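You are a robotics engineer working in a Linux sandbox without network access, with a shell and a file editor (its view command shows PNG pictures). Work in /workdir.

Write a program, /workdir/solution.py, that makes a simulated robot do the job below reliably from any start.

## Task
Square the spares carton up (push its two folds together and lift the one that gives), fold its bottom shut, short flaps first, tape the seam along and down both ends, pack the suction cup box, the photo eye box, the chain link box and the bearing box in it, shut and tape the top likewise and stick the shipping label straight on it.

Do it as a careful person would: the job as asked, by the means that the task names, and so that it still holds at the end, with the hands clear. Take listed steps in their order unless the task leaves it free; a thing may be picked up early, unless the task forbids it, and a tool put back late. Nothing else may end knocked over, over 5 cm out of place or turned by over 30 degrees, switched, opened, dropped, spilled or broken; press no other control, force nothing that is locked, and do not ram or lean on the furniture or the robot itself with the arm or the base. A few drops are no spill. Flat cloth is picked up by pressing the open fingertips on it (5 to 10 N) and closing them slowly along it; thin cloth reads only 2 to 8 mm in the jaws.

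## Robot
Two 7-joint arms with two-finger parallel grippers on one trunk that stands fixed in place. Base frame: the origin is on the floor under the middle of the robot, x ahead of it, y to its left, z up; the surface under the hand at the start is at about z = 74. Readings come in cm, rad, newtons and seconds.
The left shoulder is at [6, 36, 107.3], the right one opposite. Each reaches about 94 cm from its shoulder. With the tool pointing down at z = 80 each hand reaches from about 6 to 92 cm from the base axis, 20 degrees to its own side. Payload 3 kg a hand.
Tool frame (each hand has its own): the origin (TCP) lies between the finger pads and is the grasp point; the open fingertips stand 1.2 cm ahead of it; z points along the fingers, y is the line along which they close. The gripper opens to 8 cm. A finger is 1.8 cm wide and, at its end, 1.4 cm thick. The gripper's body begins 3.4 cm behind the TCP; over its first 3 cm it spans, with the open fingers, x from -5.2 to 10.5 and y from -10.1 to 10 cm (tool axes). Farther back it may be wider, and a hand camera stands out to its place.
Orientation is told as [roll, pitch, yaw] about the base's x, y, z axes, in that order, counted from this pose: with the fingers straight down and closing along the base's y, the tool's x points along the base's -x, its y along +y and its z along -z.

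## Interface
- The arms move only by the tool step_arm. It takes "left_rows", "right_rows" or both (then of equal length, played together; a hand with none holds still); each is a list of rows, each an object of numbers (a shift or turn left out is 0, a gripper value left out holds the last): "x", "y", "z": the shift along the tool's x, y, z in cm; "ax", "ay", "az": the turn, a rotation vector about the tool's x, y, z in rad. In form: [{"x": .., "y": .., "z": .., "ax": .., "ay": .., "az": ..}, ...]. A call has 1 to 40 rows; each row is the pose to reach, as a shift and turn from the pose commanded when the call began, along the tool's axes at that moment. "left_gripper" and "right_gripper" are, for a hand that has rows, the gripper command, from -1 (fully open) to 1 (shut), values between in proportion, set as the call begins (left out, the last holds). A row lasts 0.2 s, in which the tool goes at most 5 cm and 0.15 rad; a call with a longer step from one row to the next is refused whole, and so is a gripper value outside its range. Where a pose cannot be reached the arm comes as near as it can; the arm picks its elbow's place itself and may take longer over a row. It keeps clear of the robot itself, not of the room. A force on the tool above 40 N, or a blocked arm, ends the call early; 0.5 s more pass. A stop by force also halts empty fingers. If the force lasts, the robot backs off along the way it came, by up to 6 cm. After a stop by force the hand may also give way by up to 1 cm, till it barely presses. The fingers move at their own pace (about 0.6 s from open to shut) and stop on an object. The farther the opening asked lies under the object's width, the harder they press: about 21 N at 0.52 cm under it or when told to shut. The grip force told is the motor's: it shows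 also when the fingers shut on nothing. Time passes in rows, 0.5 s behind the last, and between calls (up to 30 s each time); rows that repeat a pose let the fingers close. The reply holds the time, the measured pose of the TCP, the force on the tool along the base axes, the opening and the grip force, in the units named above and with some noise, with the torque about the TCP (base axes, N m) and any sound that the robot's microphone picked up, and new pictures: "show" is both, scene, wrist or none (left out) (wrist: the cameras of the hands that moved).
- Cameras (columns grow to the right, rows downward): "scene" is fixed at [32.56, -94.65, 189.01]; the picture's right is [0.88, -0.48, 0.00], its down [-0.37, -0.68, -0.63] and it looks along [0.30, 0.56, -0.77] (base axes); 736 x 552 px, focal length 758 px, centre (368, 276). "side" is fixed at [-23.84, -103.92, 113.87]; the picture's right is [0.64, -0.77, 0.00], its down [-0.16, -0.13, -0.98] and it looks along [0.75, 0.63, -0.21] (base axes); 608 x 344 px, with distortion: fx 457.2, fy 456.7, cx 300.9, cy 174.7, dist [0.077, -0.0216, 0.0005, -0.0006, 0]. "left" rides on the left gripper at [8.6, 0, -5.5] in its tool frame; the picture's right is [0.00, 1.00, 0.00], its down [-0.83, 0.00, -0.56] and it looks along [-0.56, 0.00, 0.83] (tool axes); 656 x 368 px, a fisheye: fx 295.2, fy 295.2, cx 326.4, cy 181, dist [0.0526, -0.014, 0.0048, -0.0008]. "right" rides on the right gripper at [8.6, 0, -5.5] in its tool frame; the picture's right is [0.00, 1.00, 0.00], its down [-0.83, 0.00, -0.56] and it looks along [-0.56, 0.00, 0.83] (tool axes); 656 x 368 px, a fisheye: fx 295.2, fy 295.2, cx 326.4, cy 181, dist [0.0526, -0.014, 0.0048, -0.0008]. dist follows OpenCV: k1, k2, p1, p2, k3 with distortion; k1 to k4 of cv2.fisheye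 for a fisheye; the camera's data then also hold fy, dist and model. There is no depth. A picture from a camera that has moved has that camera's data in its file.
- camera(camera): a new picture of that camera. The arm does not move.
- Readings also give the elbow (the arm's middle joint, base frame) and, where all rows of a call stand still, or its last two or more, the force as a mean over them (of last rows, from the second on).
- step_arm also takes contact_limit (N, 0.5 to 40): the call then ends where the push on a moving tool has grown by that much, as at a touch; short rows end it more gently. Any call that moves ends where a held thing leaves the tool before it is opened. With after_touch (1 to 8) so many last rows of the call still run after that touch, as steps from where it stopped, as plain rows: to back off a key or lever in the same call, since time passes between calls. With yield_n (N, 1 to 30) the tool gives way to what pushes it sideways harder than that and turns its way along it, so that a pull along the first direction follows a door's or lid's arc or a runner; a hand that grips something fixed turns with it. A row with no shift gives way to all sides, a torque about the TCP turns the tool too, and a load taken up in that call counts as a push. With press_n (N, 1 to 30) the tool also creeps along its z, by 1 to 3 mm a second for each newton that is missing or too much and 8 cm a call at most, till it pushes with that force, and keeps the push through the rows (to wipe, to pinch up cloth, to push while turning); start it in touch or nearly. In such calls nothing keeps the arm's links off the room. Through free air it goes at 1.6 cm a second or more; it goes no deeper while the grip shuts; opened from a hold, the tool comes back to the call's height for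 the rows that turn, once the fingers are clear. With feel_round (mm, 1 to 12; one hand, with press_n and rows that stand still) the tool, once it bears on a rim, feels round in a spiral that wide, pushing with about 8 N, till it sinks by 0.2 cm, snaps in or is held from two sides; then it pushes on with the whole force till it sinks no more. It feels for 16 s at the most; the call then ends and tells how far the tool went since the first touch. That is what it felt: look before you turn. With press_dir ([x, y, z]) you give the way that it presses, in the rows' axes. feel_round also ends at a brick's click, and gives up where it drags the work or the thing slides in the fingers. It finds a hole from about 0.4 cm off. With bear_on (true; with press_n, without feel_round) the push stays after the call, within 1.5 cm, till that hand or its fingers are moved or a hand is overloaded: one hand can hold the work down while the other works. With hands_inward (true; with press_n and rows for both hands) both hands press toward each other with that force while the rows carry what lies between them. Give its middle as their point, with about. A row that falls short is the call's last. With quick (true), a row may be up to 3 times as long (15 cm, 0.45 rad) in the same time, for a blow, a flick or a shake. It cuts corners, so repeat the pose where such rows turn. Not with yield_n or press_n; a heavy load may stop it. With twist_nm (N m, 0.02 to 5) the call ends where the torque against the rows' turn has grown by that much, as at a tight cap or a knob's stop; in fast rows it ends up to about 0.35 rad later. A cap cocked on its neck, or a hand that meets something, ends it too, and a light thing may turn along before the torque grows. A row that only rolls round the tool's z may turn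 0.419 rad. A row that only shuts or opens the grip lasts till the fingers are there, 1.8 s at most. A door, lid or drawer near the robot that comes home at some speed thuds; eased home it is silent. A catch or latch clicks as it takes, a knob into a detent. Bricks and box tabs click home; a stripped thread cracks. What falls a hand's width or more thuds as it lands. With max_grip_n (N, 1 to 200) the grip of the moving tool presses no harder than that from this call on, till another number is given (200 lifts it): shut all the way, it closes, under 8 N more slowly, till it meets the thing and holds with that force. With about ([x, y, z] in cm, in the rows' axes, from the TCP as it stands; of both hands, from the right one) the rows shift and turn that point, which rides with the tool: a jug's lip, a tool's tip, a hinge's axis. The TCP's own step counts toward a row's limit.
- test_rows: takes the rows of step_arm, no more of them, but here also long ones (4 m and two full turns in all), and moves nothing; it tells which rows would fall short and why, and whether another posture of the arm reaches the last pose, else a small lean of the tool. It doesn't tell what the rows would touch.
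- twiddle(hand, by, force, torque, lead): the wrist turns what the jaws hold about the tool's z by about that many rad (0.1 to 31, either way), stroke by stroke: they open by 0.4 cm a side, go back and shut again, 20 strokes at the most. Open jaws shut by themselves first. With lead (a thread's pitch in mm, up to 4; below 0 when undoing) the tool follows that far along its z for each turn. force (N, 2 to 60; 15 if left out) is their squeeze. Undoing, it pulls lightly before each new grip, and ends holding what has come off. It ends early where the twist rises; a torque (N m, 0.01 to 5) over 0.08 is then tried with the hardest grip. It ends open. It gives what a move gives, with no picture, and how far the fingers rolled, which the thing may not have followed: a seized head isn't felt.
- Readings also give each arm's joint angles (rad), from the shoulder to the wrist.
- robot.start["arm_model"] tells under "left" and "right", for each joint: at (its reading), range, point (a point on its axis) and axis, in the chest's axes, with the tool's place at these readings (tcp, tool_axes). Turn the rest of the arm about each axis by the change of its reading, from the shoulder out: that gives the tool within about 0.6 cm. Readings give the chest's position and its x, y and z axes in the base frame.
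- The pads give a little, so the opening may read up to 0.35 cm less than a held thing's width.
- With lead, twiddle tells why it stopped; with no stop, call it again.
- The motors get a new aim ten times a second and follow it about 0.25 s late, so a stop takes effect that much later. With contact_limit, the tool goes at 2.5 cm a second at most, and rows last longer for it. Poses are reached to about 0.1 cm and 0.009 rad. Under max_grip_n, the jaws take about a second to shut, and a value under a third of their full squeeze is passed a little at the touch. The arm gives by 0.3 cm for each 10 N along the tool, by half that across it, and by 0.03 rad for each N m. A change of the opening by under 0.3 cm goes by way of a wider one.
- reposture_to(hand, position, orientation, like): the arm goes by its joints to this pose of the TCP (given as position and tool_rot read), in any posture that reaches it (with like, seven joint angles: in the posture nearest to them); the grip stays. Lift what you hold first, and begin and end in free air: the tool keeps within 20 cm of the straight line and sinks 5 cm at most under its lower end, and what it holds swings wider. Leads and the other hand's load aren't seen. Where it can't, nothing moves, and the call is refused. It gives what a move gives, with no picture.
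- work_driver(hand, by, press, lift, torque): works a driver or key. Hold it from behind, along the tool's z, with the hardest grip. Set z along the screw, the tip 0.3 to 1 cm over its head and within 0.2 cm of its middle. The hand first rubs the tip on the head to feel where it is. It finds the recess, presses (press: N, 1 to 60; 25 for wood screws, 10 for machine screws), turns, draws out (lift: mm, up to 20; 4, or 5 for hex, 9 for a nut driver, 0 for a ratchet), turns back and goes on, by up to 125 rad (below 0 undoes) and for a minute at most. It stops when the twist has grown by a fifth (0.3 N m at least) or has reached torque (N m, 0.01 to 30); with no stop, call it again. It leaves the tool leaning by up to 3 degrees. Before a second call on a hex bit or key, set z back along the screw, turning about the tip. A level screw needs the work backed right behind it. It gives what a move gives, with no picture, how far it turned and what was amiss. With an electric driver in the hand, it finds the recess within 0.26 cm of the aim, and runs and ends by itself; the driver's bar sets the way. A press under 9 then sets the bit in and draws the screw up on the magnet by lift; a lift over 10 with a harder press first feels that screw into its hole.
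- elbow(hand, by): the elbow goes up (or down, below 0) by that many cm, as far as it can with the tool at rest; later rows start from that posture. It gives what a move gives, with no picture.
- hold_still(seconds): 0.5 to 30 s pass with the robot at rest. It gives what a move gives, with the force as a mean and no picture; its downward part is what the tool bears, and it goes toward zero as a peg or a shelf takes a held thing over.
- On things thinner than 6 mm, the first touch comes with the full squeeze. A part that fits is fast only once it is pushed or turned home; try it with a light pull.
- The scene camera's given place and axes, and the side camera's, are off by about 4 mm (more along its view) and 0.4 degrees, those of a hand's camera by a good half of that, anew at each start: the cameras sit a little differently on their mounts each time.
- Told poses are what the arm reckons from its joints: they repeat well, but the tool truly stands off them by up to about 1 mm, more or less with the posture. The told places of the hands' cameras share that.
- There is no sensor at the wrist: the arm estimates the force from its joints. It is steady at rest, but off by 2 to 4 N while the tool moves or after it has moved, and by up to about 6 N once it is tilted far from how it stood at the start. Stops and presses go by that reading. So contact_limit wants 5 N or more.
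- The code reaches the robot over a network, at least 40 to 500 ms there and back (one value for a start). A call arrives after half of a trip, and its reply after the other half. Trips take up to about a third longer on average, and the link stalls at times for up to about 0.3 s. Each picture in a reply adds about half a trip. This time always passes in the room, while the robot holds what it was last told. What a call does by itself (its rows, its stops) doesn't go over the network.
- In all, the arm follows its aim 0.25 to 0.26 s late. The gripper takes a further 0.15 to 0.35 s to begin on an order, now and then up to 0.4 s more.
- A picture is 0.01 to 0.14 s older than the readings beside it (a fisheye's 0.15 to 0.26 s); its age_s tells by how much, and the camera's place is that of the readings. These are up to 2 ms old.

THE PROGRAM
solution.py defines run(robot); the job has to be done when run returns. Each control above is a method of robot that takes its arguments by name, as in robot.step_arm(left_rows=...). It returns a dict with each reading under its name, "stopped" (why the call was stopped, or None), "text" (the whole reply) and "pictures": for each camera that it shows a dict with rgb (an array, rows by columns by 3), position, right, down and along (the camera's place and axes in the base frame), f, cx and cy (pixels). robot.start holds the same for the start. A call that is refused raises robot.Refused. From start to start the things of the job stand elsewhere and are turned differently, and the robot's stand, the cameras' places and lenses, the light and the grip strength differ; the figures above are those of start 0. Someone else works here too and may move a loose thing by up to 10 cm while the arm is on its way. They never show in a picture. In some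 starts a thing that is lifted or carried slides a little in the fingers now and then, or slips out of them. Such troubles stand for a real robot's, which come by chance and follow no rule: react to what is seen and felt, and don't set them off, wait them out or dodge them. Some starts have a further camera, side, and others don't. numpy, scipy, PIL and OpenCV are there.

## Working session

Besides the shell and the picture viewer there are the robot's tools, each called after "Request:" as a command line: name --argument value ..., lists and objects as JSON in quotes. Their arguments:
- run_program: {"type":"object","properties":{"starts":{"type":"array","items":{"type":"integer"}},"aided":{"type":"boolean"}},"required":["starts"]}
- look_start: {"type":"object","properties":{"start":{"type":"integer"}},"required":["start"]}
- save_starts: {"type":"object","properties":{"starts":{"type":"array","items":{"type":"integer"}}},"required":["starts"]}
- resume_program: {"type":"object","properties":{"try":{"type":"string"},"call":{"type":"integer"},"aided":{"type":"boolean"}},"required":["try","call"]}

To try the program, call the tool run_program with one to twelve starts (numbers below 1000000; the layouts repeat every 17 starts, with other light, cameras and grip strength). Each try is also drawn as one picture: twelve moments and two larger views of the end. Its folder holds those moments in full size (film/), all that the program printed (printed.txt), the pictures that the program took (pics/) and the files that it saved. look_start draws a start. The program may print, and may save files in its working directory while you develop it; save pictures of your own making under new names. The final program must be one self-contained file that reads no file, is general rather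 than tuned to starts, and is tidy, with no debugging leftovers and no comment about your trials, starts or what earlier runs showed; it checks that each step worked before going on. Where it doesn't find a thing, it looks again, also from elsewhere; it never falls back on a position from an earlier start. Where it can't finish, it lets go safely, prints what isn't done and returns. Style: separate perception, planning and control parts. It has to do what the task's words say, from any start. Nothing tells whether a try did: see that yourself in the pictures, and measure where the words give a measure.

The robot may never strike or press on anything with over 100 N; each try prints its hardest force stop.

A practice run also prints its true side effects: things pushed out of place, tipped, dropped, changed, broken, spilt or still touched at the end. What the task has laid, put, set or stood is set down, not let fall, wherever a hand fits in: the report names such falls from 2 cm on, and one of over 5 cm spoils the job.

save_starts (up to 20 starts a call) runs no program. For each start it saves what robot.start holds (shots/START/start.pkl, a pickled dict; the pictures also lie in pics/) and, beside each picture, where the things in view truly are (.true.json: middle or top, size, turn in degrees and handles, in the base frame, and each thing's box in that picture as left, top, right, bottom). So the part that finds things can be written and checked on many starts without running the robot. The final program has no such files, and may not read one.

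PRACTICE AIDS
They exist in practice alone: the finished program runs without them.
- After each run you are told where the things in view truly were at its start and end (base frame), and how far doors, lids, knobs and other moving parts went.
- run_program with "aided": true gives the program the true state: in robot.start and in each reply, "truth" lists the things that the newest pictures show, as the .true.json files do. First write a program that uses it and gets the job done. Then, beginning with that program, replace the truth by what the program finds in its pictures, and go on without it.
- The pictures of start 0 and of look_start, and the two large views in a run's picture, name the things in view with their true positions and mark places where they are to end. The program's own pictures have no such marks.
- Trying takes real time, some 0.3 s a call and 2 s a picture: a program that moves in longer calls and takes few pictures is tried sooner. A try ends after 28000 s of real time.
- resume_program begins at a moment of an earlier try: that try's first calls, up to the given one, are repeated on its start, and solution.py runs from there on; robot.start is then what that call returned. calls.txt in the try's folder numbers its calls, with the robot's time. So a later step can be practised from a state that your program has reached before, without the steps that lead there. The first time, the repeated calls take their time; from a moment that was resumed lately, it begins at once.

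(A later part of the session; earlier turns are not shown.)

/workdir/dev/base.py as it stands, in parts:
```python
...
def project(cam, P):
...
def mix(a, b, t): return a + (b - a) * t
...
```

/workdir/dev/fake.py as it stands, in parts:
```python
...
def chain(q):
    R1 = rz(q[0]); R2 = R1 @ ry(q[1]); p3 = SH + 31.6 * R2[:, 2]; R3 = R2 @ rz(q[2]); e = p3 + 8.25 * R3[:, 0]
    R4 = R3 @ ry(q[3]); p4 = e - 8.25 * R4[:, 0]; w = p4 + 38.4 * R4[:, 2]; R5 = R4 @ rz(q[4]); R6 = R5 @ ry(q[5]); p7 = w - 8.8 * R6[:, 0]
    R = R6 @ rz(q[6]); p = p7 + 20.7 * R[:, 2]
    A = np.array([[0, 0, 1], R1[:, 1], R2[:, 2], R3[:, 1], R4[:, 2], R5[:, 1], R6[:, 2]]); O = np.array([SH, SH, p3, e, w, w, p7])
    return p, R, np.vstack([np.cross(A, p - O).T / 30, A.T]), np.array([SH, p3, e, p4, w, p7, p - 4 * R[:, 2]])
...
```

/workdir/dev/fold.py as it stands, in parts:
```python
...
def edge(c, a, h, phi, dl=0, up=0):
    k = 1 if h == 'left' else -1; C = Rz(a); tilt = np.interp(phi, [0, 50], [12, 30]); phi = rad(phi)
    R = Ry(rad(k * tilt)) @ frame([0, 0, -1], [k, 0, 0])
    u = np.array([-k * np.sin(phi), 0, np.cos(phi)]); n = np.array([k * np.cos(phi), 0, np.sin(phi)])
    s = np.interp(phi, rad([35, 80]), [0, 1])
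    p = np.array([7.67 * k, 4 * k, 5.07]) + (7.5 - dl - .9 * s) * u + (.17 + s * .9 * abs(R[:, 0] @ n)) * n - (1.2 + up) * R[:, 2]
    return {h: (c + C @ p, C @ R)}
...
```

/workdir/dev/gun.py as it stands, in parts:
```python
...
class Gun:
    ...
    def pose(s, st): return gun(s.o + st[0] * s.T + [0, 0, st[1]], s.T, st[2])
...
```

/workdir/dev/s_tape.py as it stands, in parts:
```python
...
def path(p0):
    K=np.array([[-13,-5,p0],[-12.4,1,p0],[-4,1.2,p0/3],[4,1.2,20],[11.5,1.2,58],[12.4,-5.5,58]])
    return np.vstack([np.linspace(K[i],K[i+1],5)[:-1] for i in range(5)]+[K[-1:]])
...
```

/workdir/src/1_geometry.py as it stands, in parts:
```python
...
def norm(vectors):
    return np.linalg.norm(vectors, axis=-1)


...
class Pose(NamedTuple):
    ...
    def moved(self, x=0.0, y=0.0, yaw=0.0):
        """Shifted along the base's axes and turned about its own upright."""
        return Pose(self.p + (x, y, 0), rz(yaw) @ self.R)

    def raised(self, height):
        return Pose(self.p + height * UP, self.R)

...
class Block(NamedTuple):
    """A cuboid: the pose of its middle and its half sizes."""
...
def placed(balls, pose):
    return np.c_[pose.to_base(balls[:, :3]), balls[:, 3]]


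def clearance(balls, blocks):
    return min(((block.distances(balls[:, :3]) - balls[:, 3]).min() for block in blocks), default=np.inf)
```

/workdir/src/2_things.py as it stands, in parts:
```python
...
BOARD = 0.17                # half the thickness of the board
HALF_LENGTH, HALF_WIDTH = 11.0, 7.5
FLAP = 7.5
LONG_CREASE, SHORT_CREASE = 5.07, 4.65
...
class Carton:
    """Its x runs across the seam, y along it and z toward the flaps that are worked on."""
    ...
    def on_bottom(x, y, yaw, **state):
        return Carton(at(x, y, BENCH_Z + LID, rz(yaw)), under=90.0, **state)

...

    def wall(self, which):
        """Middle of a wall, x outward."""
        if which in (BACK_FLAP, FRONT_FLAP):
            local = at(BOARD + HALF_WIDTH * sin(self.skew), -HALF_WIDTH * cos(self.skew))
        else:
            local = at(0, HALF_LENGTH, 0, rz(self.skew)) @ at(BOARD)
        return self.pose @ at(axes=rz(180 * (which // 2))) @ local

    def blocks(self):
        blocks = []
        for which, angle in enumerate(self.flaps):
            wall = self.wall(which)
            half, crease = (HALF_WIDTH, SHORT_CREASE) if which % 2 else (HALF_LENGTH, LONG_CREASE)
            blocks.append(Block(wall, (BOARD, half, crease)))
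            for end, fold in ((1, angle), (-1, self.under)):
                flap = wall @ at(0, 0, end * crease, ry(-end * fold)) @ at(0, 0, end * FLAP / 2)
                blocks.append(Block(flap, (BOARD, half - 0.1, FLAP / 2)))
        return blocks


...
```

```bash
cd /workdir; cat dev/fake.py dev/survey.py dev/last.sh; ls runs; awk '/^def run/{f=1} f' runs/046_start11/solution.py
```

```text
"""kinematic stand-in for the robot: reports reach, joint margins, arm-arm distance per call"""
import numpy as np, traceback
from scipy.spatial.transform import Rotation as Rot
from kin import LO, HI, SH, MIR
from base import rpy_of, rot_of
def rz(a): c, s = np.cos(a), np.sin(a); return np.array([[c, -s, 0], [s, c, 0], [0, 0, 1]])
def ry(a): c, s = np.cos(a), np.sin(a); return np.array([[c, 0, s], [0, 1, 0], [-s, 0, c]])
def chain(q):
    R1 = rz(q[0]); R2 = R1 @ ry(q[1]); p3 = SH + 31.6 * R2[:, 2]; R3 = R2 @ rz(q[2]); e = p3 + 8.25 * R3[:, 0]
    R4 = R3 @ ry(q[3]); p4 = e - 8.25 * R4[:, 0]; w = p4 + 38.4 * R4[:, 2]; R5 = R4 @ rz(q[4]); R6 = R5 @ ry(q[5]); p7 = w - 8.8 * R6[:, 0]
    R = R6 @ rz(q[6]); p = p7 + 20.7 * R[:, 2]
    A = np.array([[0, 0, 1], R1[:, 1], R2[:, 2], R3[:, 1], R4[:, 2], R5[:, 1], R6[:, 2]]); O = np.array([SH, SH, p3, e, w, w, p7])
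    return p, R, np.vstack([np.cross(A, p - O).T / 30, A.T]), np.array([SH, p3, e, p4, w, p7, p - 4 * R[:, 2]])
lo = LO + .01; lo[3] = .5; hi = HI - .01
def ik(q, p, R):
    q = q.copy()
    for it in range(25):
        p0, R0, J, _ = chain(q); e = np.r_[(p - p0) / 30, Rot.from_matrix(R @ R0.T).as_rotvec()]
        if it > 2 and np.abs(e).max() < 1e-4: break
        Jp = J.T @ np.linalg.inv(J @ J.T + 1e-4 * np.eye(6))
        g = np.maximum(0, .45 - (q - lo)) - np.maximum(0, .45 - (hi - q)); g[3] = 0
        d = Jp @ e + (np.eye(7) - Jp @ J) @ g * (.4 if it < 12 else 0)
        q = np.clip(q + d * min(1, .2 / np.abs(d).max()), lo, hi)
    return q, np.abs(e).max()
def dense(P): return np.vstack([np.linspace(P[i], P[i + 1], 8) for i in range(len(P) - 1)])
class Fake:
    class Refused(Exception): pass
    def __init__(s, ql=(.18, .25, .1, 1.75, -.03, 1.15, .29), qr=(-.03, -.06, .01, 2.39, 0, .81, -.02), verbose=True):
        s.q = {'left': np.array(ql), 'right': np.array(qr)}; s.t = 0; s.verbose = verbose; s.cmd = {h: s.pose(h) for h in s.q}; s.start = s.reply(); s.worst = [9, 0, 99, 0]
    def M(s, h): return MIR if h == 'left' else np.eye(3)
    def pose(s, h): p, R = chain(s.q[h])[:2]; M = s.M(h); return M @ p, M @ R @ M
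    def reply(s):
        r = dict(clock=round(s.t, 1), stopped=None, text='', pictures={}, truth=[])
        for h in s.q:
            p, R = s.cmd[h]
            r.update({h + '_position': p, h + '_tool_rot': rpy_of(R), h + '_force': [0, 0, 0], h + '_moment': [0, 0, 0], h + '_mean force': [0, 0, 0], h + '_finger_gap': 0, h + '_joint angles': s.q[h]})
        return r
    def camera(s, camera): return s.reply()
    def hold_still(s, seconds): return s.reply()
    def step_arm(s, **kw):
        hs = [h for h in s.q if kw.get(h + '_rows')]; c0 = dict(s.cmd); info = {h: [9, 0, 0, 0, 0] for h in hs}; dist = 99
        for i in range(len(kw[hs[0] + '_rows'])):
            s.t += .2
            for h in hs:
                r = kw[h + '_rows'][i]; p0, R0 = c0[h]; M = s.M(h)
                p = p0 + R0 @ [r['x'], r['y'], r['z']]; R = R0 @ Rot.from_rotvec([r['ax'], r['ay'], r['az']]).as_matrix()
                q, e = ik(s.q[h], M @ p, M @ R @ M); f = info[h]; f[4] = max(f[4], np.abs(q - s.q[h]).max()); s.q[h] = q; s.cmd[h] = (p, R)
                m = np.minimum(q - LO, HI - q)
                if m.min() < f[0]: f[:2] = m.min(), m.argmin() + 1
                f[2] = max(f[2], np.linalg.norm(chain(q)[3][4] - SH)); f[3] = max(f[3], e)
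            A, B = (dense(chain(s.q[h])[3]) @ s.M(h) for h in s.q); dist = min(dist, np.linalg.norm(A[:, None] - B, axis=2).min())
        s.t += .7
        where = [f for f in traceback.extract_stack() if f.name not in ('go', 'play', 'hold', 'sweep', 'step_arm', 'to', 'move', 'follow', '_call')][-1]
        for f in info.values(): s.worst = [min(s.worst[0], f[0]), max(s.worst[1], f[2]), min(s.worst[2], dist), max(s.worst[3], f[3])]
        bad = dist < 13 or any(f[0] < .25 or f[2] > 70.5 or f[3] > .003 or f[4] > .45 for f in info.values())
        if s.verbose > 1 or (bad and s.verbose):
            print(f'  [{where.name}:{where.lineno}] d{dist:.0f}', *(f"{h[0]} m{f[0]:.2f}(q{f[1]}) w{f[2]:.1f} dq{f[4]:.2f}" + (f' FAIL{f[3] * 30:.1f}' if f[3] > .003 else '') + (f' {s.q[h].round(1)}' if s.verbose > 2 else '') for h, f in info.items()))
        return s.reply()
def run(robot):
    b = Bot(robot); out = []; T = {}
    def pic(c):
        r = robot.camera(camera=c); out.append((c, r['pictures'][c]))
        for t in r['truth']: T[t['name']] = t
    def view(y): return cam_pose(np.array([55., y, 120]), [55 + 46 * np.tan(rad(25)), y, 74], [-1, 0, 0])
    b.go(left=view(16), right=view(-58)); b.hold('both', 1); pic('left'); pic('right'); pic('scene')
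    b.go(right=view(-22)); b.hold('right', 1); pic('right')
    g = [t for n, t in T.items() if 'gun' in n]
    if g:
        c = np.array(g[0]['centre']); l = np.array(T['shipping label']['centre'])
        b.go(right=cam_pose(c + [-14, 0, 28], c + [6, 0, 0], [-1, 0, 0]), left=cam_pose(l + [-18, 6, 20], l + [3, 0, 0], [-1, 0, 0])); b.hold('both', 1); pic('right'); pic('left')
    r = b.hold('both', 4, left_gripper=1, right_gripper=1); print('GRIP', r['left_grasp_force'], r['right_grasp_force'])
    pickle.dump((out, T), open('survey.pkl', 'wb'))
#!/bin/bash
# last.sh pattern cols scale [crop] [skip] [count]
D=$(ls -d /workdir/runs/* | tail -1)
F=$(ls $D/pics/*.png | grep -v /000_ | grep -E "$1" | tail -n +$((${5:-0}+1)) | head -${6:-99} | sed "s/\$/$4/")
echo $D $(echo $F | wc -w)
python3 /workdir/dev/mont.py /workdir/pics/m.png $2 $3 rot $F
002_start0
003_start9
004_start9
005_start9
006_start1
007_start1
008_start11
009_start11
010_start11
011_start11
012_start11
013_start11
014_start11
015_start11
016_start11
017_start11
018_start11
019_start9
020_start9
021_start11
022_start11
023_start11
024_start11
025_start11
026_start9
027_start11
028_start11
029_start11
030_start0
030_start1
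030_start2
030_start3
030_start4
030_start5
030_start6
030_start7
030_start8
031_start10
031_start11
031_start12
031_start13
031_start14
031_start15
031_start16
031_start9
032_start11
033_start11
034_start11
035_start11
036_start11
037_start11
038_start11
039_start11
040_start11
041_start11
042_start11
043_start11
044_start11
045_start11
046_start11
047_start11
def run(robot):
    b = Bot(robot); A = rad(30); C = Rz(A); o = np.array([66.56, -15.64, 84.5])
    L = np.array([88.7, 12.9, 81.5]); D = Rz(rad(-25)); d = D[:, 0]; tau = 33
    def G(D, tau, k=-1): return D @ frame([np.cos(rad(tau)), 0, -np.sin(rad(tau))], [0, k, 0])
    def rep(cam='left'):
        r = b.hold('left', 2); t = thing(robot.camera(camera=cam), 'shipping label'); print(F(r), r['left_finger_gap'], t and (t['centre'], t['yaw'], t['tilt'], t['foot_top_z'], (C.T @ (t['centre'] - o)).round(1)))
    R = G(D, 33); p = L - d * 5.4 + [0, 0, .5]
    b.go(left=(p, R), v=.5); R = G(D, 27); p = L - d * 5.1 + [0, 0, 1.15]; b.go(left=(p, R), v=.3); rep()
    b.hold('left', 4, left_gripper=1); rep()
    for k, z in ((1, 1.5), (5, 4), (10, 14)):
        b.go(left=(p - k * d + [0, 0, z], R), v=.5); rep()
    D2 = C @ Rz(rad(-90)); P = lambda s, z, tau: (o + C @ [3.3, s, z], G(D2, tau))
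    b.go(left=P(5, 12, 35), v=3); rep('scene')
    b.go(left=P(4.6, 8, 40), v=1); rep()
    b.go(left=P(4.6, 5, 45), v=.5); rep()
    b.go(left=P(4.6, 2.3, 47), v=.5); rep()
```

View /workdir/start0/pics/000_scene.png

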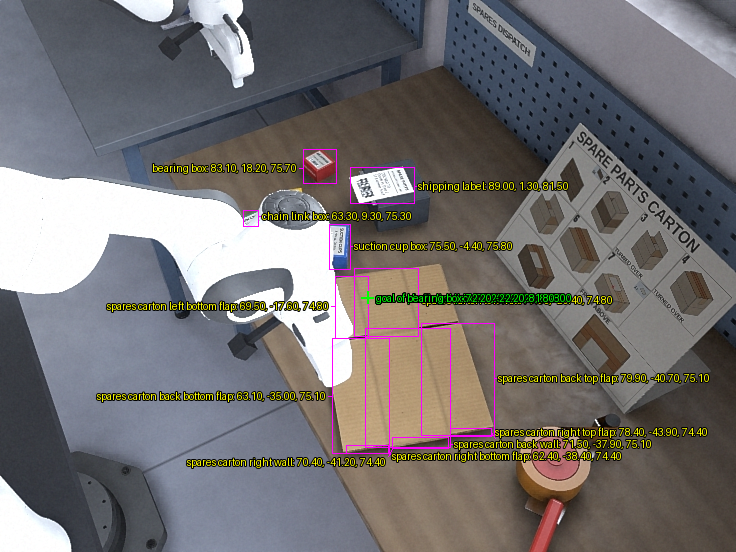

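```bash
cd /workdir; cat > dev/layouts.py <<'E'
import pickle, glob, numpy as np
def load(i):
    d = glob.glob(f'/workdir/runs/03[01]_start{i}')[0]
    return pickle.load(open(d + '/survey.pkl', 'rb'))
if __name__ == '__main__':
    out, T = load(11)
    for n, t in T.items(): print(t)
E
python3 dev/layouts.py | cut -c1-330
```

```text
{'name': 'spares carton', 'centre': [65.8, -13.3, 74.2], 'size': [22.0, 10.1, 0.4], 'yaw': -81.0, 'tilt': 0, 'foot_top_z': [74.0, 74.3]}
{'name': 'suction cup box', 'centre': [63.2, 10.0, 75.8], 'size': [8.5, 4.8, 3.6], 'yaw': 8.0, 'tilt': 0, 'foot_top_z': [74.0, 77.6]}
{'name': 'spares carton inside', 'top': [61.4, -14.0, 81.8], 'size': [20.8, 13.8], 'yaw': -81.0}
{'name': 'photo eye box', 'centre': [76.2, 8.7, 75.5], 'size': [9.0, 4.4, 3.0], 'yaw': 68.0, 'tilt': 0, 'foot_top_z': [74.0, 77.0]}
{'name': 'chain link box', 'centre': [61.4, 20.9, 75.3], 'size': [7.0, 4.5, 2.6], 'yaw': 42.0, 'tilt': 0, 'foot_top_z': [74.0, 76.6]}
{'name': 'bearing box', 'centre': [90.1, -10.8, 75.7], 'size': [5.2, 5.0, 3.4], 'yaw': 54.0, 'tilt': 0, 'foot_top_z': [74.0, 77.4]}
{'name': 'shipping label', 'centre': [88.7, 12.9, 81.5], 'size': [7.6, 11.4, 0.0], 'yaw': -115.0, 'tilt': 0, 'foot_top_z': [81.4, 81.6]}
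{'name': 'red tape gun', 'centre': [86.3, -56.2, 76.9], 'size': [30.7, 12.5, 5.8], 'yaw': 4.0, 'tilt': 0, 'foot_top_z': [74.0, 79.8], 'handles': [[77.1, -58.5, 76.9]]}
{'name': 'spares carton back bottom flap', 'centre': [59.4, -29.5, 75.1], 'handles': [[57.0, -33.4, 75.1]], 'moves': 'turns', 'axis': [0.16, -0.99, 0.0], 'pivot': [63.1, -28.9, 75.1], 'now': 0.0, 'shut_open': [90.0, 0.0]}
{'name': 'spares carton back wall', 'centre': [68.1, -28.1, 75.1], 'moves': 'turns', 'axis': [-0.99, -0.16, 0.0], 'pivot': [69.9, -38.9, 74.9], 'now': 178.0, 'shut_open': [90.0, 0.0]}
{'name': 'spares carton front bottom flap', 'centre': [57.0, -14.6, 74.2], 'handles': [[53.5, -11.6, 74.2]], 'moves': 'turns', 'axis': [-0.16, 0.99, 0.0], 'pivot': [60.8, -14.0, 74.2], 'now': 0.0, 'shut_open': [90.0, 0.0]}
{'name': 'spares carton left bottom flap', 'centre': [56.9, -11.1, 74.8], 'handles': [[54.3, -14.0, 74.9]], 'moves': 'turns', 'axis': [0.16, -0.99, 0.03], 'pivot': [60.6, -10.5, 74.8], 'now': 0.0, 'shut_open': [90.0, 0.0]}
{'name': 'spares carton right bottom flap', 'centre': [60.3, -32.9, 74.4], 'handles': [[57.0, -31.0, 74.4]], 'moves': 'turns', 'axis': [-0.16, 0.99, -0.03], 'pivot': [64.1, -32.3, 74.4], 'now': -0.0, 'shut_open': [90.0, 0.0]}
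{'name': 'spares carton left wall', 'centre': [65.2, -9.8, 74.8], 'moves': 'turns', 'axis': [-0.99, -0.16, 0.0], 'pivot': [66.4, -17.2, 74.9], 'now': 2.0, 'shut_open': [90.0, 0.0]}
{'name': 'spares carton right wall', 'centre': [68.7, -31.5, 74.4], 'moves': 'turns', 'axis': [-0.99, -0.16, 0.0], 'pivot': [67.5, -24.1, 74.3], 'now': 2.0, 'shut_open': [90.0, 0.0]}
{'name': 'spares carton back top flap', 'centre': [76.9, -26.7, 75.1], 'handles': [[79.9, -26.2, 75.1]], 'moves': 'turns', 'axis': [-0.16, 0.99, 0.0], 'pivot': [73.1, -27.3, 75.1], 'now': 0.0, 'shut_open': [90.0, 0.0]}
{'name': 'spares carton front top flap', 'centre': [74.6, -11.9, 74.2], 'handles': [[77.5, -11.4, 74.2]], 'moves': 'turns', 'axis': [0.16, -0.99, 0.0], 'pivot': [70.8, -12.5, 74.2], 'now': 0.0, 'shut_open': [90.0, 0.0]}
{'name': 'label feeder', 'centre': [91.0, 11.8, 77.7], 'size': [12.0, 11.8, 7.5], 'yaw': -115.0, 'tilt': 0, 'foot_top_z': [74.0, 81.5]}
{'name': 'spares carton left top flap', 'centre': [73.6, -8.5, 74.8], 'handles': [[76.6, -8.0, 74.8]], 'moves': 'turns', 'axis': [-0.16, 0.99, -0.03], 'pivot': [69.9, -9.1, 74.8], 'now': 0.0, 'shut_open': [90.0, 0.0]}
{'name': 'spares carton right top flap', 'centre': [77.1, -30.2, 74.4], 'handles': [[80.0, -29.7, 74.4]], 'moves': 'turns', 'axis': [0.16, -0.99, 0.03], 'pivot': [73.3, -30.8, 74.4], 'now': -0.0, 'shut_open': [90.0, 0.0]}
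```

```bash
cd /workdir; cat > dev/o17.py <<'E'
import sys; sys.path.insert(0,'dev')
from base import *; from layouts import load
ims=[]
for i in range(17):
    out,T=load(i); acc=np.zeros((180,390,3)); W=np.zeros((180,390,1))
    I,J=np.meshgrid(np.arange(390),np.arange(180)); P=np.array([108,48,74.])+I[...,None]*np.array([0,-1/3,0])+J[...,None]*np.array([-1/3,0,0])
    for k in (0,1,3):
        cam=out[k][1]; uv=project(cam,P).astype(np.float32); im=cv2.remap(cam['rgb'],uv[...,0],uv[...,1],cv2.INTER_AREA)
        w=((uv[...,0]>0)&(uv[...,0]<655)&(uv[...,1]>0)&(uv[...,1]<367))/np.linalg.norm(P-cam['position'],axis=-1)**60
        acc+=im*w[...,None]; W+=w[...,None]
    im=(acc/(W+1e-300)).astype(np.uint8).copy(); cv2.putText(im,str(i),(3,15),0,.6,(255,255,0),2); ims.append(im)
ims.append(ims[0]*0)
cv2.imwrite('pics/m.png',np.vstack([np.hstack(ims[i:i+3]) for i in range(0,18,3)])[...,::-1])
E
python3 dev/o17.py
```

```text
(no output)
```

View /workdir/pics/m.png

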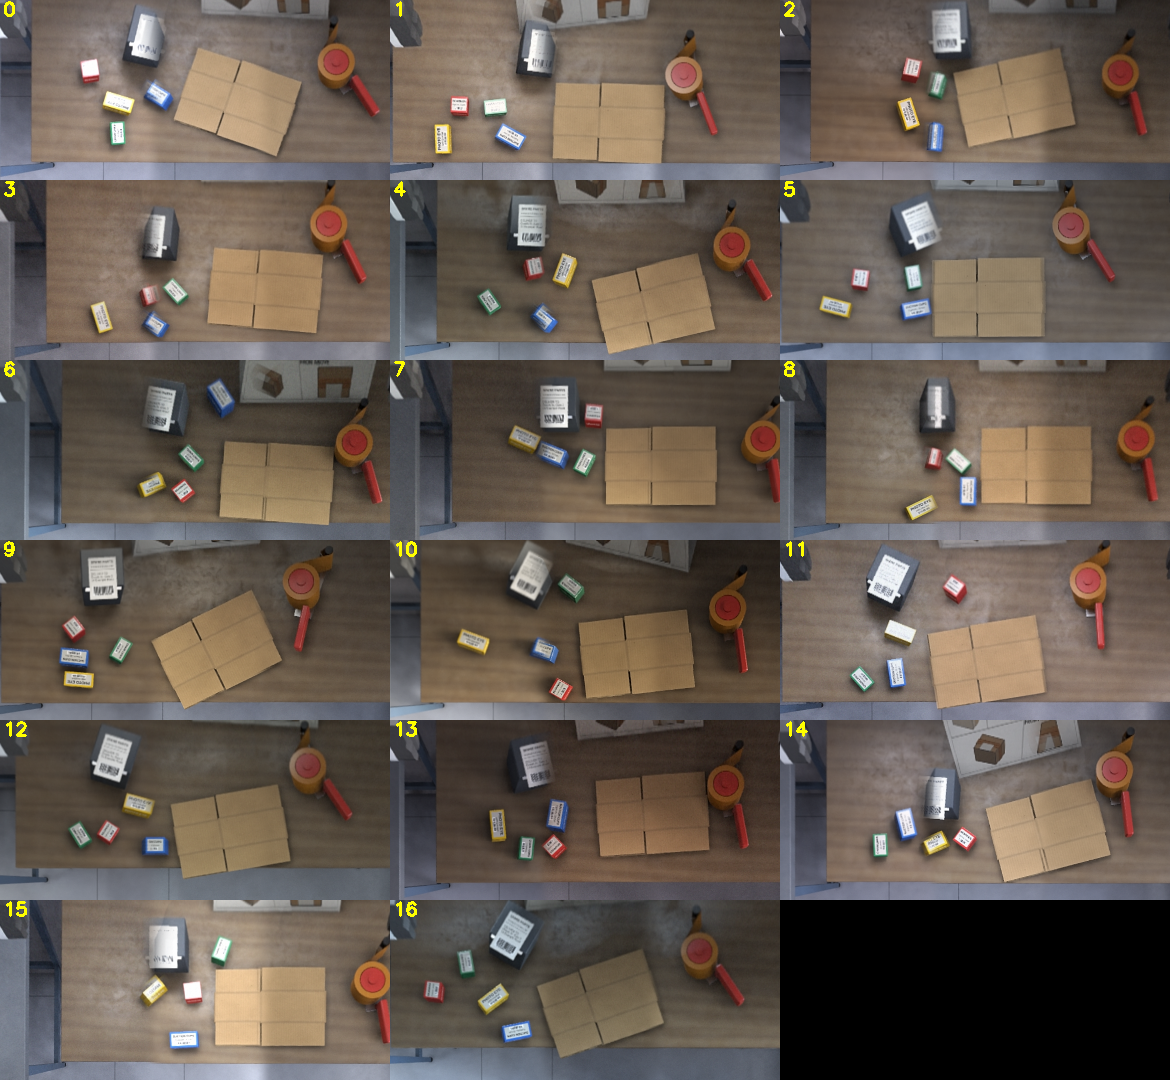

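```bash
cd /workdir
for r in 008 013 014 036 044; do echo "## $r"; cut -c1-210 runs/${r}_start11/printed.txt | head -24; done
```

```text
## 008
FL[0.1, 0.7, 0.6] FR[5.6, 2.5, 14.2] [63.31, -21.46, 76.46]
C[63.0, -13.9, 74.2] y-89 t0 fb=0 ft=0 kb=0 kt=0 kw=178 lb=0 lw=2 rb=0 rw=2
FL[0.1, 2.0, -0.6] FR[-0.8, -1.3, 0.3] [62.85, -1.54, 75.54] [63.52, -41.72, 75.6]
19.2 STOPPED stopped in row 23 (right hand): the force on the tool changed by as much as was asked; the commanded pose now 
FL[1.5, 1.6, -1.1] FR[1.2, -0.5, -1.8] [62.87, -1.3, 75.47] [63.5, -40.04, 75.64]
8 FL[-1.2, 3.9, -0.2] FR[0.0, -2.2, -1.2] C[63.0, -13.1, 74.5] y-89 t1 ft=0 kt=0 kw=178 lb=0 lt=0 lw=2 rb=0 rt=-0 rw=2
20 FL[-0.5, 8.6, -0.3] FR[-0.9, -9.2, -1.6] C[63.0, -12.8, 75.3] y-89 t6 ft=0 kt=0 kw=178 lb=0 lt=0 lw=2 rb=0 rt=-0 rw=2
45 FL[0.1, 11.3, -2.1] FR[-2.0, -13.7, 6.7] C[63.0, -12.9, 74.2] y-89 t0 kb=0 kt=0 kw=140 lb=0 lt=0 lw=40 rb=0 rt=-0 rw=40
60 FL[1.0, 13.3, -1.8] FR[-3.9, -18.2, 19.4] C[63.0, -12.8, 74.2] y-89 t0 kb=0 kt=0 kw=125 lb=0 lt=0 lw=55 rb=0 rt=-0 rw=55
FL[1.0, -0.1, -1.3] FR[-2.5, 1.5, -1.8] C[63.0, -13.5, 74.2] y-89 t0 fb=0 ft=0 kw=165 lb=0 lt=0 lw=15 rb=0 rt=-0 rw=15
C[63.0, -13.5, 74.2] y-89 t0 fb=0 ft=0 kw=165 lb=0 lt=0 lw=15 rb=0 rt=-0 rw=15
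## 013
C[62.8, -19.7, 74.2] y-88 t0 fb=0 ft=0 kb=0 kt=0 kw=178 lw=2 rb=0 rt=-0 rw=2
FL[0.2, 9.0, 0.2] FR[-0.4, -8.3, -1.5] [-0.05  0.75  5.94]
75 FL[1.4, 5.4, -4.8] FR[-3.1, -3.8, 9.9] C[62.8, -18.9, 74.9] t4 kb=0 kw=101
free FL[-0.4, 0.8, -1.3] FR[-0.2, -0.4, -0.9] C[62.8, -19.2, 74.2] t0 kw=155
FL[0.4, 1.4, -1.4] FR[0.0, -1.1, -0.9] C[62.8, -19.2, 74.2] t0 kw=155
75 FL[1.8, 1.9, -5.2] FR[-2.0, -4.4, 8.1] C[62.8, -19.0, 74.9] t4 kb=0 kw=100
FL[1.0, 4.7, -3.4] FR[-1.5, -3.7, 8.0]
free FL[1.7, 0.6, -1.6] FR[0.4, -1.6, -1.1] C[62.7, -19.2, 74.2] t0 kw=148
FL[1.7, 1.0, -0.9] FR[-0.3, -2.2, -1.1] C[62.7, -19.2, 74.2] t0 kw=148
78 FL[-0.6, 7.1, -3.2] FR[-3.1, -4.7, 9.1] C[62.7, -18.9, 74.2] t0 kb=0 kw=101
FL[0.5, 2.0, -5.1] FR[0.9, -2.1, 2.3] C[62.9, -17.2, 74.2] t0 kb=0 kw=97
 FL[2.0, 0.8, -1.6] FR[1.7, 0.2, -0.1] C[62.7, -10.1, 74.2] y-88 t0 kb=0 kt=0 kw=135 lb=-0 lt=-0 lw=45 rb=0 rt=0 rw=45
110 FL[0.6, 1.2, -1.5] FR[0.0, -0.8, -1.1] C[62.7, -9.4, 74.2] t0 kb=0 kw=146
150 FL[1.4, 0.7, -1.7] FR[1.2, 1.1, -0.7] C[62.3, -5.5, 74.2] t0 kb=0 kw=168
free FL[1.8, 0.6, -1.3] FR[-0.6, 0.6, -1.4] C[62.3, -5.5, 74.2] t0 kb=0 kw=166
 FL[1.8, 0.6, -1.3] FR[-0.6, 0.6, -1.4] C[62.3, -5.5, 74.2] y-88 t0 kb=0 kt=0 kw=166 lb=0 lt=-0 lw=14 rb=0 rt=0 rw=14
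## 014
C[62.7, -19.2, 74.2] y-88 t0 kb=0 kt=0 kw=148 lb=0 lt=0 lw=32 rb=-0 rt=-0 rw=32
[-0.25, -0.16, -0.12, 2.84, 1.87, 1.01, -0.84]
[-0.27, 0.34, -0.13, 2.69, 2.02, 1.24, -1.21]
[-0.24, 0.38, -0.11, 2.59, 2.06, 1.21, -1.17] C[62.9, -19.1, 74.2] y-87 t0 fb=0 kb=0 kt=0 kw=148 lb=0 lw=32 rb=-0 rt=-0 rw=32
0.34 FL[-0.7, 0.4, 1.2] FR[-2.6, 1.3, -0.9] [0.2, -0.58, -0.31] C[62.8, -17.7, 76.0] y-90 t10 fb=0 kb=-10 kt=-0 kw=168 lb=0 lw=12 rb=-0 rt=1 rw=12
[-0.04, 0.13, -0.02, 2.08, 0.7, 1.09, 1.13] FL[-0.8, 0.8, -1.4] FR[-0.1, 0.7, -1.9] [-0.04, -0.13, 0.0] C[55.2, -11.1, 89.4] y-90 t88 fb=0 kb=-2 kt=-0 kw=154 lb=0 lw=26 rb=-2 rt=1 rw=26
FL[0.7, -0.5, -1.7] FR[0.4, 0.9, 6.6] C[55.1, -10.6, 86.6] y-90 t90 fb=0 kb=0 kt=-0 kw=154 lb=0 lw=26 rb=-2 rt=1 rw=26
FL[-0.1, 2.8, -1.1] FR[-1.1, 1.5, -3.6] C[56.8, -10.7, 86.6] y-99 t90 fb=0 ft=1 kb=0 kw=154 lb=0 lt=-1 lw=26 rb=-2 rw=26
## 036
  > rip [-11.5  -3.8 -58. ] Fs-5.2 Fz-6.4 M0.69 g2.29 L[-0.9, 2.6, 11.0] 
[-11.5  -2.5 -58. ] Fs-3.6 Fz-8.7 M0.54 g2.31 L[-0.8, 2.1, 11.0] 
  > rip [-11.5  -1.  -58. ] Fs-4.2 Fz-7.6 M0.78 g2.34 L[0.2, 2.6, 12.7] 
  > rip [-11.5   0.  -58. ] Fs-3.8 Fz-7.2 M0.48 g2.34 L[0.4, 3.2, 12.7] 
[-11.5   1.1 -58. ] Fs-3.8 Fz-6.8 M0.52 g2.34 L[0.5, 2.0, 11.9] 
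[-12.8  -0.7 -58. ] Fs-0.5 Fz-6.7 M0.06 g2.34 L[0.8, 1.8, 11.0] 
  > rip [-10.2   1.    7. ] Fs0.7 Fz2.7 M-0.07 g2.21 L[1.7, 1.8, 10.4] 
  > rip, rip [-4.  1.  7.] Fs-0.8 Fz5.7 M0.11 g2.21 L[1.4, 1.4, 10.4] 
[ -4.3   1.2 -45. ] Fs2.1 Fz-3.0 M-0.50 g2.21 L[-0.6, 1.6, 9.9] true[-4.1  1.2] p-45
[ -4.3   0.8 -48. ] Fs-2.2 Fz5.8 M-0.65 g2.21 L[-0.8, 2.3, 9.4] true[-4.3  1.4] p-49
[ -4.3   0.4 -52. ] Fs-9.6 Fz9.1 M-0.97 g2.26 L[-0.2, 3.4, 9.6] true[-4.6  1.9] p-55
[ -4.3   0.  -54. ] Fs-13.0 Fz11.8 M-0.95 g2.37 L[-0.4, 4.1, 9.1] true[-4.5  2.6] p-60
[ -4.3  -0.4 -56. ] Fs-15.7 Fz11.9 M-0.86 g2.47 L[-3.1, 5.7, 10.9] true[-4.6  3. ] p-64
[-4.  1.  7.] Fs-0.1 Fz-5.5 M-0.15 g2.21 L[-0.1, 2.2, 9.0] 
[-4.  4.  0.] Fs-0.7 Fz-8.0 M-0.13 g2.21 L[-0.7, 3.5, 9.6] 
[-4.  6.  0.] Fs1.4 Fz-8.2 M-0.12 g2.21 L[0.0, 3.4, 9.6] 
[-4.  8.  0.] Fs0.8 Fz-6.6 M-0.04 g2.21 L[0.1, 2.8, 10.1] 
  > snap [-4. 10.  0.] Fs-0.5 Fz-7.7 M-0.10 g2.21 L[0.2, 2.9, 10.5] 
## 044
 FL[0.9, 0.5, -2.0] FR[-0.2, -0.6, -2.9] C[68.6, 0.9, 79.2] y-34 t90 fb=90 ft=51 kb=90 kt=34 kw=90 lb=90 lt=87 lw=90 rb=90 rt=87 rw=90
FL[-7.2, 4.9, -1.3] FR[6.9, -4.2, -1.4]
FL[-2.6, 8.1, -0.6] FR[2.1, -5.8, -2.1]
 FL[0.9, -0.5, -1.0] FR[-0.5, 2.1, -2.6] C[73.2, -11.8, 79.2] y-60 t90 fb=90 ft=50 kb=90 kt=34 kw=90 lb=90 lt=87 lw=90 rt=87
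[ 66.55758515 -15.635       84.5       ] 0.5235987755982988
FL[0.3, -0.6, 13.4] FR[-0.5, -0.4, -1.8]
 FL[0.3, -0.6, 13.4] FR[-0.5, -0.4, -1.8] C[73.2, -11.8, 79.2] y-60 t90 fb=90 ft=89 kb=90 kt=90 kw=90 lb=90 lt=90 lw=90 rb=90 rt=90
sw-14 W[ 63. -52. 113.] [0.08, 0.61, -0.44, 1.66, 1.02, 0.48, -1.1]
sw82 W[ 68. -60. 108.] [-1.07, 1.47, 1.47, 1.3, -0.43, 0.91, -3.48]
[-13.   -4.5 -58. ] Fs-0.5 Fz-6.2 M0.23 g2.21 L[0.7, -0.1, 13.2] 
  > rip [-11.5  -3.8 -58. ] Fs-6.7 Fz-7.3 M0.47 g2.26 L[0.1, 0.1, 13.3] 
  > rip, rip sw83 W[ 66. -57. 100.] [-1.1, 1.56, 1.4, 1.4, -0.3, 0.85, -3.49]
  > rip [-10.2   1.    7. ] Fs-0.6 Fz1.4 M-0.19 g2.18 L[-0.2, 3.4, 13.1] 
  > rip, rip [-4.  1.  7.] Fs-1.9 Fz1.4 M-0.10 g2.18 L[-1.0, 3.9, 13.5] 
sw77 W[ 53. -34. 116.] [-1.18, 1.3, 1.67, 2.14, -1.87, 0.81, -2.51]
  > rip, rip, rip, rip [10.8  1.   7. ] Fs-0.6 Fz4.0 M0.26 g2.21 L[0.4, 1.8, -1.4] 
sw44 W[28. 12. 97.] [0.34, 1.02, 0.92, 1.93, -2.3, 1.92, -2.26]
[13.  -0.6 85. ] Fs0.2 Fz-5.9 M-0.28 g2.21 L[0.2, 1.0, -1.7] 
sw45 W[ 60.   4. 104.] [0.16, 1.18, 0.87, 1.19, -0.88, 0.88, -0.0]
  > rip [12.2 -0.6 85. ] Fs8.0 Fz-6.5 M-0.52 g2.21 L[0.4, -0.1, 11.6] 
  > rip, rip, snap, rip [12.2 -5.5 85. ] Fs7.5 Fz-5.2 M-0.48 g2.21 L[0.6, -1.9, 11.2] true[12.5 -5.8] p84
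  > snap [17. 15. 20.] Fs1.7 Fz-8.0 M0.09 g2.21 L[1.8, 0.6, -1.5] true[17.1 14.8] p19
sw98 W[ 59. -45. 131.] [-1.11, 1.44, 1.98, 1.7, -1.37, 1.09, -2.93]
 FL[0.5, 0.8, -0.9] FR[-0.6, 0.7, -3.2] C[73.2, -11.8, 79.2] y-60 t90 rt=90 rw=90
```

```bash
cd /workdir; python3 - <<'E'
import re
s=open('src/2_things.py').read()
s=s.replace('''    def wall(self, which):''','''    def moved(self, x=0.0, y=0.0, yaw=0.0, up=0.0):
        return replace(self, pose=self.pose.moved(x, y, yaw).raised(up))

    def toward(self, other, share):
        return replace(self, pose=self.pose.toward(other.pose, share), skew=mix(self.skew, other.skew, share))

    def wall(self, which):''')
s=s.replace('''    def blocks(self):
        blocks = []
        for which, angle in enumerate(self.flaps):
            wall = self.wall(which)
            half, crease = (HALF_WIDTH, SHORT_CREASE) if which % 2 else (HALF_LENGTH, LONG_CREASE)
            blocks.append(Block(wall, (BOARD, half, crease)))
            for end, fold in ((1, angle), (-1, self.under)):
                flap = wall @ at(0, 0, end * crease, ry(-end * fold)) @ at(0, 0, end * FLAP / 2)
                blocks.append(Block(flap, (BOARD, half - 0.1, FLAP / 2)))
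        return blocks
''','''    def flap(self, which, angle=None):
        """Middle of a flap's crease, x out of its outer face and z toward its edge."""
        angle = self.flaps[which] if angle is None else angle
        return self.wall(which) @ at(0, 0, SHORT_CREASE if which % 2 else LONG_CREASE, ry(-angle))

    def blocks(self):
        blocks = []
        for which, angle in enumerate(self.flaps):
            wall = self.wall(which)
            half, crease = (HALF_WIDTH, SHORT_CREASE) if which % 2 else (HALF_LENGTH, LONG_CREASE)
            blocks.append(Block(wall, (BOARD, half, crease)))
            for end, fold in ((1, angle), (-1, self.under)):
                flap = wall @ at(0, 0, end * crease, ry(-end * fold)) @ at(0, 0, end * FLAP / 2)
                blocks.append(Block(flap, (BOARD, half - 0.1, FLAP / 2)))
        return blocks
''')
open('src/2_things.py','w').write(s)
E
cat > src/mk.sh <<'E'
#!/bin/bash
# mk.sh [out] [dev files appended]
cd /workdir; out=${1:-solution.py}; shift
cat src/[0-9]*.py "$@" > $out
E
chmod +x src/mk.sh; src/mk.sh /tmp/m.py
cat > /tmp/p.py <<'E'
exec(open('/tmp/m.py').read())
def hanging(az, lean=0): return rz(az) @ ry(-lean) @ rx(180)
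for back in (0,-8):
  c = Carton.on_bottom(0,0,0,flaps=(back,0,-76,0)); B=[b for i,b in enumerate(c.blocks()) if i in (0,1,6,7)]
  for name,n,z0 in (('suction',-.2,77.9),('photo',-.2,80.9),('photo',.7,80.9),('chain',-5,76.9),('chain',-4,76.9),('bearing',-4.8,80.3),('bearing',-3.8,80.3)):
    out=[]
    for lean in (0,4,7,10,13,16,20,24,28):
        for z in np.arange(z0,z0+3,.1):
            if clearance(placed(PALM, at(n,0,z,hanging(180,lean))),B)>.2: out.append(f'{lean}:{z-z0:.1f}'); break
    print(back,name,n,*out)
E
python3 /tmp/p.py
```

```text
0 suction -0.2 4:2.6 7:2.1 10:1.6 13:2.0
0 photo -0.2 0:0.4 4:0.0 7:0.0 10:0.0 13:0.0 16:0.0
0 photo 0.7 0:0.2 4:0.0 7:0.0
0 chain -5 16:2.7 20:2.1 24:1.5
0 chain -4 16:2.5 20:1.8 24:2.7
0 bearing -4.8 0:2.2 4:1.4 7:0.8 10:0.3 13:0.0 16:0.0 20:0.0 24:0.0 28:0.1
0 bearing -3.8 0:1.9 4:1.1 7:0.6 10:0.0 13:0.0 16:0.0 20:0.0 24:0.0 28:1.4
-8 suction -0.2 4:2.6 7:2.1 10:1.6 13:1.0 16:1.9
-8 photo -0.2 0:0.4 4:0.0 7:0.0 10:0.0 13:0.0 16:0.0 20:0.3 24:2.2
-8 photo 0.7 0:0.2 4:0.0 7:0.0 10:0.0 13:0.7
-8 chain -5 16:2.7 20:2.1 24:1.5 28:0.9
-8 chain -4 16:2.5 20:1.8 24:1.2
-8 bearing -4.8 0:2.2 4:1.4 7:0.8 10:0.3 13:0.0 16:0.0 20:0.0 24:0.0 28:0.0
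-8 bearing -3.8 0:1.9 4:1.1 7:0.6 10:0.0 13:0.0 16:0.0 20:0.0 24:0.0 28:0.0
```

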